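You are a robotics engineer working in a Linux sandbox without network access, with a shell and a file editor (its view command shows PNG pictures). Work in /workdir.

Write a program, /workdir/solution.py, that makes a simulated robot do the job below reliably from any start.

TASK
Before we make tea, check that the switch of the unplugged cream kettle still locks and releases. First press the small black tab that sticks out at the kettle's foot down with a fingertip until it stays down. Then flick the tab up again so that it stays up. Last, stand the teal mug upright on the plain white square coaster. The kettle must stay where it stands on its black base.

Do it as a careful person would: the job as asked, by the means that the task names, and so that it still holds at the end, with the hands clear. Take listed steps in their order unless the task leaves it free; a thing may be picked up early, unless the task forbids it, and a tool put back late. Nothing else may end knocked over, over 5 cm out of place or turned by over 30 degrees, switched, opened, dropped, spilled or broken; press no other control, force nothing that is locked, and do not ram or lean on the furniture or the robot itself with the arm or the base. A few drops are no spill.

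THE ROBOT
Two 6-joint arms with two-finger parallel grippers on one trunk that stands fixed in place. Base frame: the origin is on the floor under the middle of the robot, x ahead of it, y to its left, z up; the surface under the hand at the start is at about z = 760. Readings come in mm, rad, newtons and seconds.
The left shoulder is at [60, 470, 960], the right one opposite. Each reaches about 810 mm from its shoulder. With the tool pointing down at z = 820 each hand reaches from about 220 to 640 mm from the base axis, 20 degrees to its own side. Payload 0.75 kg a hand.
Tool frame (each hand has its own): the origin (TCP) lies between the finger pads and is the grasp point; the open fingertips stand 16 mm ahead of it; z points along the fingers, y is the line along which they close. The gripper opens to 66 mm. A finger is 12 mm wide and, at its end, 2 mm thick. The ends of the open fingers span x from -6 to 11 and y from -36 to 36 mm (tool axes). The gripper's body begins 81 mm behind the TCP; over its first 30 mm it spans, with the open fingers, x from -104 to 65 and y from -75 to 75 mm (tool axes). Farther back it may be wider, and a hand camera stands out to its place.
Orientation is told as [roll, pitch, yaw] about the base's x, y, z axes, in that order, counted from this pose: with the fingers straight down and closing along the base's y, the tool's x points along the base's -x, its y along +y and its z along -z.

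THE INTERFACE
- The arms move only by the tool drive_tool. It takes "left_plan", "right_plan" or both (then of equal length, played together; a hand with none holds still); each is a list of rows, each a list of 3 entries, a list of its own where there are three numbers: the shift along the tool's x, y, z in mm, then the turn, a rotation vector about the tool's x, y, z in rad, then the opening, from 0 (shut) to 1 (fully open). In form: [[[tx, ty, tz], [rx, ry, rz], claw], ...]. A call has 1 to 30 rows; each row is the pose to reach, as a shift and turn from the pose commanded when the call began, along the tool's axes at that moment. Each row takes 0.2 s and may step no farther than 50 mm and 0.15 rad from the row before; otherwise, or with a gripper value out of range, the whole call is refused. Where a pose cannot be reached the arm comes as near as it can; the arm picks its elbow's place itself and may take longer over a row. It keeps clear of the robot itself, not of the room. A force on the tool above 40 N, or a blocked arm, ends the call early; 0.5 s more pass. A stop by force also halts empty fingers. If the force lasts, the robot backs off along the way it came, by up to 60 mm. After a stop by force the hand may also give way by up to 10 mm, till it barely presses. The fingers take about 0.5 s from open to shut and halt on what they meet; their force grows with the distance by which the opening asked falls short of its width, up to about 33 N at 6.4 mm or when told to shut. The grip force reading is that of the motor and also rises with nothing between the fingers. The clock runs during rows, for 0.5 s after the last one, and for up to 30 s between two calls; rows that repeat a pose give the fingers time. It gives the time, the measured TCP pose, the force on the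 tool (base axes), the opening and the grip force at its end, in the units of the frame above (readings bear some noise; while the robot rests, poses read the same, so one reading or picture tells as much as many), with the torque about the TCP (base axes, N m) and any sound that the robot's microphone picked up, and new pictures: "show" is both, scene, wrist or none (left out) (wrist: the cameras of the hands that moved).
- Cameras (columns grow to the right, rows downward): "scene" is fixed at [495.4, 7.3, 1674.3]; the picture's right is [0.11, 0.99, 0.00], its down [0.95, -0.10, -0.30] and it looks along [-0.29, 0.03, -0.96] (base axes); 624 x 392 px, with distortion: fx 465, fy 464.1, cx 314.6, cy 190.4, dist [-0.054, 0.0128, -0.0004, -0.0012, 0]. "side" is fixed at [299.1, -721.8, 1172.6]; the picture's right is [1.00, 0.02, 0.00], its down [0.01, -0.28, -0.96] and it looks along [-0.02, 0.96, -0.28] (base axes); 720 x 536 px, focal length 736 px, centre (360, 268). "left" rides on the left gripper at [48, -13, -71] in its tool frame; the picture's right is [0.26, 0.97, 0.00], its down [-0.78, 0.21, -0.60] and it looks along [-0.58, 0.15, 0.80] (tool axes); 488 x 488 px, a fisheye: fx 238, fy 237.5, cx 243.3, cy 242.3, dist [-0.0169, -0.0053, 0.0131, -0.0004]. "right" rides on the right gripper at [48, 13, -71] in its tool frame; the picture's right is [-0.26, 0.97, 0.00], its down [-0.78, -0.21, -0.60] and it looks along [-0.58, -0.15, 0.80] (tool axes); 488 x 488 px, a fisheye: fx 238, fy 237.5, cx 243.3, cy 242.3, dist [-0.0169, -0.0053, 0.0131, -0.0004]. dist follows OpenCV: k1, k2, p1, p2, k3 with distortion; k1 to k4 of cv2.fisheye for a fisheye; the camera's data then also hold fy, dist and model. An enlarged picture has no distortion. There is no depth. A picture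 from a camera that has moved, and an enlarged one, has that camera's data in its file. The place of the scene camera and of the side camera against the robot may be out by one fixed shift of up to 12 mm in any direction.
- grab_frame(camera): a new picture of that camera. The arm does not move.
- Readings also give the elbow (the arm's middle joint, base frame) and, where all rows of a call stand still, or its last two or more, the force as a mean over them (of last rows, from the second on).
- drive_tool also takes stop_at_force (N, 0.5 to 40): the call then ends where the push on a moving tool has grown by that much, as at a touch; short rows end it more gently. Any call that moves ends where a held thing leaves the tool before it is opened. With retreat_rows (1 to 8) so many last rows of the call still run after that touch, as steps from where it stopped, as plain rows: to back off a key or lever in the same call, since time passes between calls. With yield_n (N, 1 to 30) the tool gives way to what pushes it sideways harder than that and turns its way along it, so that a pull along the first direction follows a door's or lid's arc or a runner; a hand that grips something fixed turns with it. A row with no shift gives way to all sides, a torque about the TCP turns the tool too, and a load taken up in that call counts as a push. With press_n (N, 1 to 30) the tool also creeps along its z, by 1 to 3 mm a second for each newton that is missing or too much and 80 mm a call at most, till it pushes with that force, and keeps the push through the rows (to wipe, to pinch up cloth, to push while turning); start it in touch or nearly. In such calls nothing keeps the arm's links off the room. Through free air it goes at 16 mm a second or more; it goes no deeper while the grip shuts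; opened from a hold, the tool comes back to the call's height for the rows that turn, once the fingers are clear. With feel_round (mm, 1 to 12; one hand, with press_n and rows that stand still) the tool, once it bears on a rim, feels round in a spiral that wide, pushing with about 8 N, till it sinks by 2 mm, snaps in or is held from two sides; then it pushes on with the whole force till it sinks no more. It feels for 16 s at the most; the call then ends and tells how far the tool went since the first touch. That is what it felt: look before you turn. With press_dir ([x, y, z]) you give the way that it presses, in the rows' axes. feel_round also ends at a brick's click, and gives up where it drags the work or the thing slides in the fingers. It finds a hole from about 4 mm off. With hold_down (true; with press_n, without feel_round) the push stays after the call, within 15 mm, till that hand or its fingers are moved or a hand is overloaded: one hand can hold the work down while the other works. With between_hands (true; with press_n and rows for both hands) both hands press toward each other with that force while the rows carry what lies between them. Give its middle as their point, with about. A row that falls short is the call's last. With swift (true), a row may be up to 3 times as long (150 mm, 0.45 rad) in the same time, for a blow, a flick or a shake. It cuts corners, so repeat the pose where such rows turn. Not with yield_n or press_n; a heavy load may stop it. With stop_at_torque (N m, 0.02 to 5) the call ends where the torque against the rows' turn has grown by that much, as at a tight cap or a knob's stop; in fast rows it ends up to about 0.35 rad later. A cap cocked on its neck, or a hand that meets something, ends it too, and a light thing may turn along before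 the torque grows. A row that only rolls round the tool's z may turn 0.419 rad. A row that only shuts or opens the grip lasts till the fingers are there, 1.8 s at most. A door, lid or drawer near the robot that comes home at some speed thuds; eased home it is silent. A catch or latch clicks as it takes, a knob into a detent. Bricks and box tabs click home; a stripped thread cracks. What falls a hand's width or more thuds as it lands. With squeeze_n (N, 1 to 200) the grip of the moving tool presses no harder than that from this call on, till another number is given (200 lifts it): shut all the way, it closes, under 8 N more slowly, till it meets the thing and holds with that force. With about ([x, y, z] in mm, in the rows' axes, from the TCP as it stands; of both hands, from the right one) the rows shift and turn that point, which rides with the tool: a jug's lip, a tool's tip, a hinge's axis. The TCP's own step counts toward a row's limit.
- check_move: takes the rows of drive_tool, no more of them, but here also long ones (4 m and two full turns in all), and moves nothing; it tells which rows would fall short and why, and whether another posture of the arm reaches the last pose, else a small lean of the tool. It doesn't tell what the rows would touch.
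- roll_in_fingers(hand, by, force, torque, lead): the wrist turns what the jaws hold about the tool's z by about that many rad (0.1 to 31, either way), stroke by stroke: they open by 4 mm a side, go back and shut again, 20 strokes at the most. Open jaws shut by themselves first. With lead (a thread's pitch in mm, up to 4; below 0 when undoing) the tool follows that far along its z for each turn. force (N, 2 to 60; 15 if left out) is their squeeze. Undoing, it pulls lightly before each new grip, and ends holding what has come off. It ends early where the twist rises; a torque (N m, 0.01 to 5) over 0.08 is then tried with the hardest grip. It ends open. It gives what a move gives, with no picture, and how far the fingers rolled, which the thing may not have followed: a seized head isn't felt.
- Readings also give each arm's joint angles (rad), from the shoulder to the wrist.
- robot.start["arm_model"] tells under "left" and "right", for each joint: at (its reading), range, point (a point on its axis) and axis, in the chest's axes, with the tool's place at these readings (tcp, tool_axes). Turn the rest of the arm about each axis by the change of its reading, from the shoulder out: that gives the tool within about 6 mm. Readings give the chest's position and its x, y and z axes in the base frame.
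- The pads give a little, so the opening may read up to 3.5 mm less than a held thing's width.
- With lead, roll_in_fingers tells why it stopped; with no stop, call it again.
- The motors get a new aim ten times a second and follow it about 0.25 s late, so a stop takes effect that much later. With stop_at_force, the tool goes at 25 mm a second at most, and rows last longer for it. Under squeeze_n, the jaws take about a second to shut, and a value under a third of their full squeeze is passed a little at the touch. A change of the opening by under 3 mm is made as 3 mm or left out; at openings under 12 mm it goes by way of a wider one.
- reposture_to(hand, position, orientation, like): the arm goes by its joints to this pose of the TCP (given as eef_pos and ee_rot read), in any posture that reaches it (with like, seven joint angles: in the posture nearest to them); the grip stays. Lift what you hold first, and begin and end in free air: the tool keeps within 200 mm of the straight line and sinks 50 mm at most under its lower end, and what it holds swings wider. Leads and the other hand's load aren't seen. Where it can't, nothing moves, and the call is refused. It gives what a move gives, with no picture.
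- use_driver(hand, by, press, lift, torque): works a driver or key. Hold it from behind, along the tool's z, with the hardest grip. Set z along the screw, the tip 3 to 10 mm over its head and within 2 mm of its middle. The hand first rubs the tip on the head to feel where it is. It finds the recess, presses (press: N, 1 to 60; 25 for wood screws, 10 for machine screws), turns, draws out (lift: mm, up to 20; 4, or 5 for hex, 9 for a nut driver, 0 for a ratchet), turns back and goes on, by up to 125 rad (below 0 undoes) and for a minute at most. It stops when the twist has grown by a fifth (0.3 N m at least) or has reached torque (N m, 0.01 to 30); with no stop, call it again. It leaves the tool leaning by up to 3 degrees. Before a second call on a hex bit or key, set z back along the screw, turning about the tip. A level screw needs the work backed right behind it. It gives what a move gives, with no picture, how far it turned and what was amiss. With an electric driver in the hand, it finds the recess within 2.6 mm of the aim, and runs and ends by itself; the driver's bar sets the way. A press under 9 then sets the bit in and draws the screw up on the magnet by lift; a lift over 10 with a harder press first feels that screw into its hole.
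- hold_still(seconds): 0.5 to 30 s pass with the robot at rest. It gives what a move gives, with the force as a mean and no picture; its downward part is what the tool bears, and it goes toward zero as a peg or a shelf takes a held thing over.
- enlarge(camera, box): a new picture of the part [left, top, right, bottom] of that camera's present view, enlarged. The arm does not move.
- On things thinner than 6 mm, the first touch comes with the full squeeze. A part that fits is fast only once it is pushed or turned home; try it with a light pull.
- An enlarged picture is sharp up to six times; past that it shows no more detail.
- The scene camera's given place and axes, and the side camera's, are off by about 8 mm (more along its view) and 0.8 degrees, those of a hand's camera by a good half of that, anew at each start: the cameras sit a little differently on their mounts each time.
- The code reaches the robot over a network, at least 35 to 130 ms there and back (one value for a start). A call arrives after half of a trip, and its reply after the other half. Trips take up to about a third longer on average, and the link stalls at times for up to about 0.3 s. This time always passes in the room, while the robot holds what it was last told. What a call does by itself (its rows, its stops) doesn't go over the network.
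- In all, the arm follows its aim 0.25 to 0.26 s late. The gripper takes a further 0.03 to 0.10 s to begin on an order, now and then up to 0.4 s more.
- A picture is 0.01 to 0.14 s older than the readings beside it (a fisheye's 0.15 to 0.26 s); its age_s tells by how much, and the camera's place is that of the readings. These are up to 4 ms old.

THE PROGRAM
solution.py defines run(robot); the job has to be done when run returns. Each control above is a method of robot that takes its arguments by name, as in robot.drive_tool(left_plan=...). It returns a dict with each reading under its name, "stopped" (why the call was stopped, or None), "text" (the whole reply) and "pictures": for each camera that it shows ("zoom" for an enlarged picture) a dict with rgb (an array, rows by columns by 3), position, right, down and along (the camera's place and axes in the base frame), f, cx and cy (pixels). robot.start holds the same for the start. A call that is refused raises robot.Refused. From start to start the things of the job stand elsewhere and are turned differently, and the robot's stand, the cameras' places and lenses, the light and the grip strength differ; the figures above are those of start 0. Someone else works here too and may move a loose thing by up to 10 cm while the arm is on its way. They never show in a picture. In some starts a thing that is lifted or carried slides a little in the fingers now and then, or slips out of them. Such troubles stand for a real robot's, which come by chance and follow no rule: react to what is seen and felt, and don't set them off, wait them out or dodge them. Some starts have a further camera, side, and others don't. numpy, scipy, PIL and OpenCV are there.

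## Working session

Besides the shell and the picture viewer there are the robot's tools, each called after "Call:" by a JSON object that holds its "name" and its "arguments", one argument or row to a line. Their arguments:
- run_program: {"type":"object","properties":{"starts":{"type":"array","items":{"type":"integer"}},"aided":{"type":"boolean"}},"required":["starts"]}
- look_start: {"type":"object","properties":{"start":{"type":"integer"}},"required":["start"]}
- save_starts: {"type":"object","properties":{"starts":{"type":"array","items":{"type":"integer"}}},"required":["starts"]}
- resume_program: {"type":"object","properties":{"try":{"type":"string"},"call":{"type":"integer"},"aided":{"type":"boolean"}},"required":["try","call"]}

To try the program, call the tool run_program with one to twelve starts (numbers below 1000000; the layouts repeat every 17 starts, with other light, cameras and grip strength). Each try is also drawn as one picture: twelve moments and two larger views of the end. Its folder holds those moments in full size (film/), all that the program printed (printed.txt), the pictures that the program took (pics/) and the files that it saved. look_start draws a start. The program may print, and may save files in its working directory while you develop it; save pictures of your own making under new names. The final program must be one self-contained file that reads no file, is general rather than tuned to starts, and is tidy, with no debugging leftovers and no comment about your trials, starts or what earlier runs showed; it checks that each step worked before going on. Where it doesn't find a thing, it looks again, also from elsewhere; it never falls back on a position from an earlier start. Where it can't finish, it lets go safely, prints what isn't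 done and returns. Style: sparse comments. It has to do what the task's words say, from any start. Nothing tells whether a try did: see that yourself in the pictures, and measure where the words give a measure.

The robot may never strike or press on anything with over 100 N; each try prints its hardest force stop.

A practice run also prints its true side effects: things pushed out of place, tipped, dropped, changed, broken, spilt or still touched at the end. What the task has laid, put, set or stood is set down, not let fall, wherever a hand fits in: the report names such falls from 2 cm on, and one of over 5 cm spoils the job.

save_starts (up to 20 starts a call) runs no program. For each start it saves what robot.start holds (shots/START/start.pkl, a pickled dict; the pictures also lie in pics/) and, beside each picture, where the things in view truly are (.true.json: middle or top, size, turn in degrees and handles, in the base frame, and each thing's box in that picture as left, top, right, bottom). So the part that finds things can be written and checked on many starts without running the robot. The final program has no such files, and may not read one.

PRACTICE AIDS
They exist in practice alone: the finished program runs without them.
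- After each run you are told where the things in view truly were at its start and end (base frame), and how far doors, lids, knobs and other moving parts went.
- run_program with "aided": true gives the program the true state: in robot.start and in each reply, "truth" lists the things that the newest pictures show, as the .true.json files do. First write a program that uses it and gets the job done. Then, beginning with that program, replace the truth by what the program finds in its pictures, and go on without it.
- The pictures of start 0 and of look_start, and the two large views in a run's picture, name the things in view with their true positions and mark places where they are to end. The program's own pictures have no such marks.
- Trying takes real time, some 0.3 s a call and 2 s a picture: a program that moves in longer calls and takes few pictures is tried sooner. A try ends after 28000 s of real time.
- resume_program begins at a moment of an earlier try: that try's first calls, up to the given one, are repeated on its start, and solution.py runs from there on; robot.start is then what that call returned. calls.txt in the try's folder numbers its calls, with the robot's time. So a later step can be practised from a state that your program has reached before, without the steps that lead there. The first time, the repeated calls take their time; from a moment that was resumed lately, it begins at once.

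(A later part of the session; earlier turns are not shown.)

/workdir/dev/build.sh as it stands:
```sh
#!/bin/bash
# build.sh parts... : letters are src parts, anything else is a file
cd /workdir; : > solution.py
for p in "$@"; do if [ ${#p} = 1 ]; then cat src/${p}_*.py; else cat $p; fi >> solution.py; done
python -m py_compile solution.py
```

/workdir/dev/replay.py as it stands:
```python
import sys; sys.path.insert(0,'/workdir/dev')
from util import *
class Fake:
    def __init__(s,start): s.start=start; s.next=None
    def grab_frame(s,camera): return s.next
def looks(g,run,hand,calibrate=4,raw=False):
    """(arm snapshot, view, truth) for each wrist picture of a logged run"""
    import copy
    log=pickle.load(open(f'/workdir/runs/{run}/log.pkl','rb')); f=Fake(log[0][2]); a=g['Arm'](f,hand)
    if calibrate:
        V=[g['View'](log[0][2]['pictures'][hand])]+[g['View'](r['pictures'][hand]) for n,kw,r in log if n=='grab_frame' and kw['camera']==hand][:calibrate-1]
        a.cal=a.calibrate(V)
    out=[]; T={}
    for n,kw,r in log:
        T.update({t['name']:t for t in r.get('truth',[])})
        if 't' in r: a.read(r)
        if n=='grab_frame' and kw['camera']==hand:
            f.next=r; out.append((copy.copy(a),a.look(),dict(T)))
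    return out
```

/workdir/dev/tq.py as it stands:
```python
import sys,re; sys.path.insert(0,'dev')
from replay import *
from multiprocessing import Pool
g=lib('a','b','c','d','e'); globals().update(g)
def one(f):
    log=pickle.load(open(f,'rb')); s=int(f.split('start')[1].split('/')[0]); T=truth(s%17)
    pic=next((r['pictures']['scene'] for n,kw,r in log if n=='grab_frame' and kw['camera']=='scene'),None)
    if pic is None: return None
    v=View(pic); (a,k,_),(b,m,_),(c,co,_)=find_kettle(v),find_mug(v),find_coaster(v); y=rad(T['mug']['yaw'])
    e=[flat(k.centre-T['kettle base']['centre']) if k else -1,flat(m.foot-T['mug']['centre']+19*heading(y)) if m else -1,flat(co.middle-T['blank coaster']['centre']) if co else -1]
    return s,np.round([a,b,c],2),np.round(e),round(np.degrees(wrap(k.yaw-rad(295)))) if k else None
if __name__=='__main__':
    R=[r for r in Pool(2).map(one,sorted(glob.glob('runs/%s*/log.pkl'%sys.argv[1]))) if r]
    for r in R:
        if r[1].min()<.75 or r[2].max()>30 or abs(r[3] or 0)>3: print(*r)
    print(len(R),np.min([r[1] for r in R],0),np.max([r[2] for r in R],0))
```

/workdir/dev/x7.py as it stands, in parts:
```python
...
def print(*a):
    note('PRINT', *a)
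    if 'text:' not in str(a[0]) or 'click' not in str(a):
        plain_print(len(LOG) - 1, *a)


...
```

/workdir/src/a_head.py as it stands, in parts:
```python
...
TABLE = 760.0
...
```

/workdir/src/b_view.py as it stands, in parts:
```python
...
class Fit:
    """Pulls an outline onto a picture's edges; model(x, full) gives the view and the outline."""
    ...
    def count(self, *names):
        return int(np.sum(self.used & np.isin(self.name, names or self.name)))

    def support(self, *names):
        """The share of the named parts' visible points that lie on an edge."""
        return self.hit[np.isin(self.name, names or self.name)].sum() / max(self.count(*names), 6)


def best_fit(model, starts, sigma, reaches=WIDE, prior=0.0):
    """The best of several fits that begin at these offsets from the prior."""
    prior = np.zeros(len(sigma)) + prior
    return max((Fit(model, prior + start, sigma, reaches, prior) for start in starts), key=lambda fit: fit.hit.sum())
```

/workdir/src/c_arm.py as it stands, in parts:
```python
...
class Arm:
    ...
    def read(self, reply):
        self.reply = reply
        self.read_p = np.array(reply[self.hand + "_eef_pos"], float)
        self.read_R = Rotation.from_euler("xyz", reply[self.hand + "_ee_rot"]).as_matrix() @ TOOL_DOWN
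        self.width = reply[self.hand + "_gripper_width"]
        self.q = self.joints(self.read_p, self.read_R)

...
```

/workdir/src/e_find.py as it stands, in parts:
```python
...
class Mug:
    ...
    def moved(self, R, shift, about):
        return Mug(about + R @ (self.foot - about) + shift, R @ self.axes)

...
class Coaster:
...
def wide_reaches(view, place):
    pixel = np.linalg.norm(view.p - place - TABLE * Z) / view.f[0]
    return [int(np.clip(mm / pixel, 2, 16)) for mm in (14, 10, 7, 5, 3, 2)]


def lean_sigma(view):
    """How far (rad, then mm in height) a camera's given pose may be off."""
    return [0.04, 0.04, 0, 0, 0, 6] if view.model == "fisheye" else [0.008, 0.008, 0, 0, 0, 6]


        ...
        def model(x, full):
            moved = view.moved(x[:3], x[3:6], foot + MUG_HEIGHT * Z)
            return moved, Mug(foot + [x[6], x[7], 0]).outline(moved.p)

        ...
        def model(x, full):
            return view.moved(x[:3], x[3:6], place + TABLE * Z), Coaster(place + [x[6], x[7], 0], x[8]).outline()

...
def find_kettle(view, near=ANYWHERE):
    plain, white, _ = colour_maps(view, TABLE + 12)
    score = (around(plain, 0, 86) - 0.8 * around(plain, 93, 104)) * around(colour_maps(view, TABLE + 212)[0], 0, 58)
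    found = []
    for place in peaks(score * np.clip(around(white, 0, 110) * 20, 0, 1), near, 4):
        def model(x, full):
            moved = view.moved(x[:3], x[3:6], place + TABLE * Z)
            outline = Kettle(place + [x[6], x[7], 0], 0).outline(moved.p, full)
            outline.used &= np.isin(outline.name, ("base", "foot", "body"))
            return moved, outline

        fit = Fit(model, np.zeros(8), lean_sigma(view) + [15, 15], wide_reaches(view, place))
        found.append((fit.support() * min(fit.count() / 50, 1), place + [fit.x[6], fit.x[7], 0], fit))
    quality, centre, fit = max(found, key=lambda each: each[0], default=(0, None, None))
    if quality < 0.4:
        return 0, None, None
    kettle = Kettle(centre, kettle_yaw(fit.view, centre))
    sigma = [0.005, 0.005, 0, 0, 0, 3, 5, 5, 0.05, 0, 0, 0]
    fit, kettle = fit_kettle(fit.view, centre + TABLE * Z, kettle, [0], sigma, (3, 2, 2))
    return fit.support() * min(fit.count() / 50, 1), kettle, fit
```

```bash
cd /workdir && cat src/h_*.py; cat dev/trace.py dev/x7.py dev/sum.py dev/tq3.py; ls runs | head -80; nproc
```

```text
# ---------------------------------------------------------------- the job

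PRESS, FLICK, PLACE = "press the tab down", "flick the tab up", "stand the mug on the coaster"
PARK, LOOKOUT = np.array([330.0, 450, 1100]), np.array([280.0, 240, 1100])


class Job:
    def __init__(self, robot):
        self.robot = robot
        self.arms = Arm(robot, "left"), Arm(robot, "right")
        self.kettle = self.mug = self.coaster = self.view = None
        self.ready, self.visits, self.to_do = False, 0, [PRESS, FLICK, PLACE]

    @staticmethod
    def park(arm, toward=0.0):
        arm.rise(TABLE + 175)
        arm.spin, arm.shift = np.eye(3), np.zeros(3)
        arm.go(*overhead(arm.p, PARK * [1, arm.side, 1]), R=tool_frame(toward, 0), speed=200)

    def clear_hands(self):
        for arm in self.arms:
            if np.linalg.norm(arm.p - PARK * [1, arm.side, 1]) > 40:
                self.park(arm)
            if not arm.opening:
                arm.grip(FULL_OPENING)

    def prepare(self):
        """Clears the fixed cameras' view and finds where the hands' cameras sit."""
        for arm in self.arms:
            views = [View(self.robot.start["pictures"][arm.hand])]
            arm.rise(max(PARK[2] - 5, arm.p[2] + 20))
            views.append(arm.look())
            for toward in (0, -0.6, 0.6, -1.2):
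                self.park(arm, toward * arm.side)
                views.append(arm.look())
                if arm.calibrate(views) > 0.8:
                    break
        self.ready = True

    def fixed_view(self, camera):
        return View(self.robot.grab_frame(camera=camera)["pictures"][camera])

    def views(self):
        for camera in ("scene", "side", "scene"):
            if camera in self.robot.start["pictures"]:
                yield self.fixed_view(camera)
        for arm in self.arms[::-1]:
            for place, toward in ((PARK, -1.1), (LOOKOUT, -0.8), (LOOKOUT, 0)):
                arm.go(place * [1, arm.side, 1], R=tool_frame(toward * arm.side, 0))
                yield arm.look()
            self.park(arm)

    def survey(self):
        """Finds the things with the fixed cameras, failing that with the hands' cameras."""
        finders = {"kettle": (find_kettle, 0.55), "mug": (find_mug, 0.5), "coaster": (find_coaster, 0.62)}
        missing = ["mug", "coaster"] if self.kettle else list(finders)
        self.clear_hands()
        for view in self.views():
            for name in list(missing):
                quality, thing, _ = finders[name][0](view)
                if quality > finders[name][1]:
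                    setattr(self, name, thing)
                    missing.remove(name)
                    self.view = view
            if not missing:
                break
        self.clear_hands()
        # A coaster that was seen before and now lies under the mug cannot be seen again.
        if missing and not (missing == ["coaster"] and self.coaster and flat(self.coaster.middle - self.mug.foot) < 110):
            raise Trouble("not to be seen: " + ", ".join(missing))

    @property
    def carrier(self):
        return self.arms[int(self.mug.foot[1] < self.kettle.centre[1])]

    def move_mug(self, spot=None):
        porter = Porter(self.carrier, self.kettle, self.mug, self.coaster, spot)
        try:
            porter.deliver()
        finally:
            self.coaster = porter.coaster

    def set_mug_aside(self, room_needed):
        spots = bare_spots(self.view, self.kettle, self.mug, self.coaster)
        spots = [spot for spot in spots if Mug(spot).clearance(room_needed) > 50]
        for needed, spot in itertools.product((0.4, 0.05), spots[:30]):
            if plan_hold(self.carrier, self.kettle, self.mug, spot)[0] > needed:
                return self.move_mug(spot)
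        raise Trouble("the mug is in the way of the tab and cannot be set aside")

    def work_switch(self):
        self.survey()
        arm, R = switch_stance(self.arms, self.kettle)
        switch = Switch(arm, self.kettle, R)
        if self.mug.clearance(switch.room_needed()) < 18:
            return self.set_mug_aside(switch.room_needed())
        poses = viewpoints(arm, self.kettle, R)
        p, facing = poses[self.visits % len(poses)]
        self.kettle, self.visits = None, self.visits + 1
        arm.go(*overhead(arm.p, p), R=facing, speed=200)
        try:
            quality, mug, _ = find_mug(self.fixed_view("scene"))
            if quality > 0.5 and mug.clearance(switch.room_needed()) < 10:
                raise Trouble("the mug is in the way of the tab")
            switch.see(first=True)
            self.kettle = switch.kettle
            switch.move(ABOVE_TAB, speed=120)
            if PRESS in self.to_do:
                if not any(switch.press() for _ in range(3)):
                    raise Trouble("the tab does not stay down")
                self.to_do.remove(PRESS)
            if not any(switch.flick(depth) for depth in (10, 13, 15)):
                raise Trouble("the tab does not stay up")
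            self.to_do.remove(FLICK)
        finally:
            switch.withdraw()
            arm.go(p + arm.shift, R=arm.spin @ facing)

    def place_mug(self):
        self.survey()
        self.move_mug()
        self.to_do.remove(PLACE)

    def attempt(self, step):
        try:
            step()
        except (Trouble, self.robot.Refused) as trouble:
            print(trouble)


def run(robot):
    job = Job(robot)
    for _ in range(10):
        if job.to_do:
            job.attempt(job.prepare if not job.ready else job.work_switch if FLICK in job.to_do else job.place_mug)
    for _ in range(2):
        job.attempt(job.clear_hands)
    print("not done: " + "; ".join(job.to_do) if job.to_do else "done")


import pickle
np.set_printoptions(precision=1, suppress=True, linewidth=200)
LOG = []


class Spy:
    def __init__(self, robot):
        self._r, self.start = robot, robot.start
        LOG.append(("start", {}, robot.start))

    def __getattr__(self, name):
        def call(**kw):
            r = getattr(self._r, name)(**kw)
            LOG.append((name, kw, r))
            extra = [l for l in r["text"].split("\n") if not l.startswith(("left_", "right_", "t:", "chest", "left joints", "right joints"))]
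            if name == "drive_tool" and any(l.strip() for l in extra):
                print("   text:", " | ".join(extra)[:200])
            return r
        return call


def dump():
    pickle.dump(LOG, open("log.pkl", "wb"))


def things():
    T = {}
    for _, _, r in LOG:
        T.update({t["name"]: t for t in r.get("truth", [])})
    return T


def wrap_method(cls, name, after):
    inner = getattr(cls, name)
    def outer(self, *a, **kw):
        r = 'EXC'
        try:
            r = inner(self, *a, **kw)
            return r
        finally:
            try:
                after(self, r)
            except Exception as e:
                note('log failed', name, repr(e))
    setattr(cls, name, outer)


NOTES, FITS = [], []
def note(*a):
    NOTES.append(' '.join(str(x) for x in (len(LOG) - 1,) + a))


def keep(tag, f):
    FITS.append((tag, f.view.p, f.view.R, f.outline.points, f.outline.used, f.hit, len(LOG) - 1))


def log_switch(s, r):
    T, fit = things(), s.fit; keep('sw', fit)
    true = ('true %.1f' % T['kettle switch']['now'], T['kettle']['centre'][:2], T['kettle']['yaw']) if T else ()
    note('tip', s.tip, 'tilt %.1f' % np.degrees(s.kettle.tilt), 'sup %.2f %.2f n%d' % (fit.support(), fit.support('tab'), fit.count('tab')), *true, r or '')


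def log_mug(tag):
    def f(s, r):
        T = things(); keep(tag, s.fit); true = ()
        if T:
            m = T['mug']; M = np.array(m['centre']) - 19 * heading(rad(m['yaw']))
            true = '| true', M[:2], m['foot_top_z'][0], m['tilt'], T['blank coaster']['centre'][:2]
        note(tag, 'sup %.2f n%d' % (s.fit.support(), s.fit.count()), 'foot', s.mug.foot, 'lean %.1f' % np.degrees(s.mug.lean), 'C', s.coaster.middle[:2], *true, 'w', s.arm.width,
             'depth %.0f' % (MUG_HEIGHT + (s.mug.foot - s.arm.p) @ s.mug.axes[:, 2]), r if isinstance(r, (bool, str)) else '')
    return f


wrap_method(Switch, 'see', log_switch)
wrap_method(Porter, 'see_mug', log_mug('mug'))
wrap_method(Porter, 'see_held', log_mug('held'))
wrap_method(Porter, 'see_coaster', log_mug('coas'))
wrap_method(Porter, 'take', lambda s, r: note('hold', np.degrees([s.hold.tilt, s.hold.take, s.hold.give]), s.hold.side, 'spot', s.spot))
wrap_method(Porter, 'set_down', lambda s, r: note('set down', s.mug.foot))
wrap_method(Arm, 'calibrate', lambda s, r: note('cal', s.hand, r))
wrap_method(Job, 'survey', lambda s, r: note('survey', s.kettle.centre, np.degrees(s.kettle.yaw).round(), s.mug.foot, s.coaster.middle))
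plain_run, plain_print = run, print


def print(*a):
    note('PRINT', *a)
    if 'text:' not in str(a[0]) or 'click' not in str(a):
        plain_print(len(LOG) - 1, *a)


def run(robot):
    spy = Spy(robot)
    spy.Refused = robot.Refused
    try:
        plain_run(spy)
    finally:
        dump(); pickle.dump(FITS, open('fits.pkl', 'wb')); open('notes.txt', 'w').write('\n'.join(NOTES) + '\n')
import sys,glob,re
import numpy as np
for d in sorted(glob.glob('/workdir/runs/%s_*'%sys.argv[1]),key=lambda d:int(d.split('start')[-1])):
    L=[l.rstrip() for l in open(d+'/notes.txt')]
    sup=lambda tag:[float(l.split('sup ')[1].split()[0]) for l in L if len(l.split())>1 and l.split()[1]==tag and 'sup ' in l]
    holds=[l.split('hold')[1].split('spot')[0].strip() for l in L if ' hold ' in l]
    depth=[int(l.split('depth ')[1].split()[0]) for l in L if ' held ' in l]
    mugs=[l for l in L if ' mug sup' in l]; last=[l for l in L if ' coas ' in l][-1:]
    off=''
    if last and 'true' in last[0]:
        v=[float(x) for x in re.findall(r'-?\d+\.?\d*',last[0].split('true')[1])]; off='off %.1f'%np.hypot(v[0]-v[4],v[1]-v[5])
    K=[l.split('true')[1].split(None,1)[1] for l in L if ' tip ' in l and 'true' in l]
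    print(d.split('/')[-1],'cal',[l.split()[-1][:4] for l in L if ' cal ' in l],'sw n%d min %.2f'%(len(sup('tip')),min(sup('tip') or [0])),'mug n%d min %.2f'%(len(sup('mug')),min(sup('mug') or [0])),'held min %.2f'%min(sup('held') or [0]),'depth',depth and (max(depth),min(depth)),holds,off,K and K[0]!=K[-1] and (K[0],K[-1]) or '',[l[:90] for l in L if 'PRINT' in l and 'click' not in l and not l.endswith('PRINT done')])
import sys,re; sys.path.insert(0,'dev')
from replay import *
g=lib('a','b','c','d','e'); globals().update(g); ims=[]
for run in sys.argv[1:]:
    log=pickle.load(open(f'runs/{run}/log.pkl','rb')); K=np.array(truth(int(run.split('start')[1])%17)['kettle base']['centre'])
    view=View(next(r['pictures']['scene'] for n,kw,r in log if n=='grab_frame' and kw['camera']=='scene'))
    plain, white, _ = colour_maps(view, TABLE + 12)
    score = (around(plain, 0, 86) - 0.8 * around(plain, 93, 104)) * around(colour_maps(view, TABLE + 212)[0], 0, 58)* np.clip(around(white, 0, 110) * 20, 0, 1)
    best=None
    for i,place in enumerate(peaks(score, ANYWHERE, 60)):
        if flat(place-K)>60: continue
        def model(x, full):
            moved = view.moved(x[:3], x[3:6], place + TABLE * Z)
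            outline = Kettle(place + [x[6], x[7], 0], 0).outline(moved.p, full)
            outline.used &= np.isin(outline.name, ("base", "foot", "body"))
            return moved, outline
        fit = Fit(model, np.zeros(8), lean_sigma(view) + [15, 15], wide_reaches(view, place)); best=best or fit
        print(run,i,place,'%.2f'%score.ravel()[np.argmin(flat(PLAN-place))],'%.2f'%fit.support(),fit.count(),place[:2]+fit.x[6:],wide_reaches(view,place))
    ims+= [show(best.view,best.outline,best.hit,S=4,box='auto'),cv2.cvtColor(np.uint8(plain*255),cv2.COLOR_GRAY2RGB)]
mont(ims,4,330)
002_start0
003_start0
004_start0
005_start0
005_start2
005_start4
006_start0
006_start2
007_start0
007_start2
007_start5
008_start0
008_start13
009_start0
010_start13
010_start2
010_start6
010_start7
011_start18
011_start20
011_start22
011_start25
011_start26
011_start27
011_start28
011_start31
012_start101
012_start102
012_start103
012_start104
012_start105
012_start106
012_start107
012_start108
012_start109
012_start110
012_start114
012_start115
013_start111
013_start112
013_start113
013_start116
013_start117
013_start118
013_start126
013_start131
013_start132
013_start133
013_start134
013_start135
014_start126
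014_start140
014_start141
014_start142
014_start145
014_start146
014_start148
014_start150
015_start153
015_start155
015_start159
015_start160
015_start161
015_start166
2
```

```bash
cd /workdir && time python dev/tq.py '01[1-5]' && python - <<'E'
import re
s=open('src/e_find.py').read()
s=s.replace("0, 1), near, 4):\n        def model(x, full):\n            moved = view.moved(x[:3], x[3:6], place + TABLE * Z)\n            outline = Kettle","0, 1), near, 12):\n        def model(x, full):\n            moved = view.moved(x[:3], x[3:6], place + TABLE * Z)\n            outline = Kettle")
s=s.replace("""        fit = Fit(model, np.zeros(8), lean_sigma(view) + [15, 15], wide_reaches(view, place))
        found.append((fit.support() * min(fit.count() / 50, 1), place + [fit.x[6], fit.x[7], 0], fit))
""","""        starts = [np.r_[np.zeros(6), start] for start in ((0, 0), (10, 0), (-10, 0), (0, 10), (0, -10))]
        fit = best_fit(model, starts, lean_sigma(view) + [15, 15], wide_reaches(view, place))
        found.append((fit.support() * min(fit.count() / 50, 1), place + [fit.x[6], fit.x[7], 0], fit))
        if found[-1][0] > 0.8:
            break
""")
open('src/e_find.py','w').write(s)
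E
time python dev/tq.py '01[1-5]'
```

```text
22 [0.73 1.   1.  ] [ 4. 15. 10.] 1
25 [0.71 0.79 1.  ] [12.  6. 10.] 0
102 [0.81 0.68 1.  ] [9. 5. 7.] 0
105 [0.78 0.71 1.  ] [17. 15. 17.] 1
112 [0.89 0.62 1.  ] [23. 22. 20.] 0
113 [0.69 0.92 1.  ] [15. 12. 15.] -1
118 [0.92 0.94 1.  ] [26. 34. 29.] 0
126 [0.71 0.85 1.  ] [18. 25. 20.] 1
133 [0.73 0.83 1.  ] [4. 1. 2.] -1
134 [0.   0.92 1.  ] [-1. 19. 20.] None
126 [0.7  0.85 1.  ] [18. 25. 20.] 1
141 [0.79 0.65 1.  ] [15. 19. 16.] 0
142 [0.71 0.73 1.  ] [5. 9. 6.] 0
153 [0.   0.85 1.  ] [-1. 32. 32.] None
160 [0.73 0.84 1.  ] [16. 12. 15.] 0
45 [0.   0.62 0.97] [26. 34. 32.]
22 [0.73 1.   1.  ] [ 4. 15. 10.] 1
25 [0.73 0.79 1.  ] [12.  6. 10.] 1
102 [0.81 0.68 1.  ] [9. 5. 7.] 0
105 [0.76 0.71 1.  ] [17. 15. 17.] 1
115 [0.74 0.88 1.  ] [14. 10. 15.] 0
112 [0.89 0.62 1.  ] [23. 22. 20.] 0
113 [0.7  0.92 1.  ] [15. 12. 15.] -1
118 [0.91 0.94 1.  ] [25. 34. 29.] 0
126 [0.7  0.85 1.  ] [18. 25. 20.] 1
133 [0.73 0.83 1.  ] [4. 1. 2.] -1
134 [0.56 0.92 1.  ] [15. 19. 20.] 0
126 [0.7  0.85 1.  ] [18. 25. 20.] 1
141 [0.79 0.65 1.  ] [15. 19. 16.] 0
142 [0.71 0.73 1.  ] [5. 9. 6.] 0
153 [0.85 0.85 1.  ] [29. 32. 32.] 1
160 [0.74 0.84 1.  ] [16. 12. 15.] 0
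45 [0.56 0.62 0.97] [29. 34. 32.]
real	0m53.354s
user	1m39.577s
sys	0m1.408s

real	2m7.744s
user	4m3.588s
sys	0m1.181s
```

```bash
cd /workdir && dev/build.sh a b c d e f g h dev/trace.py dev/x7.py && python -c "print([(s,s%17) for s in (126,159,161,176,178,183,184,177,170,171,172,173)])"
```

```text
[(126, 7), (159, 6), (161, 8), (176, 6), (178, 8), (183, 13), (184, 14), (177, 7), (170, 0), (171, 1), (172, 2), (173, 3)]
```

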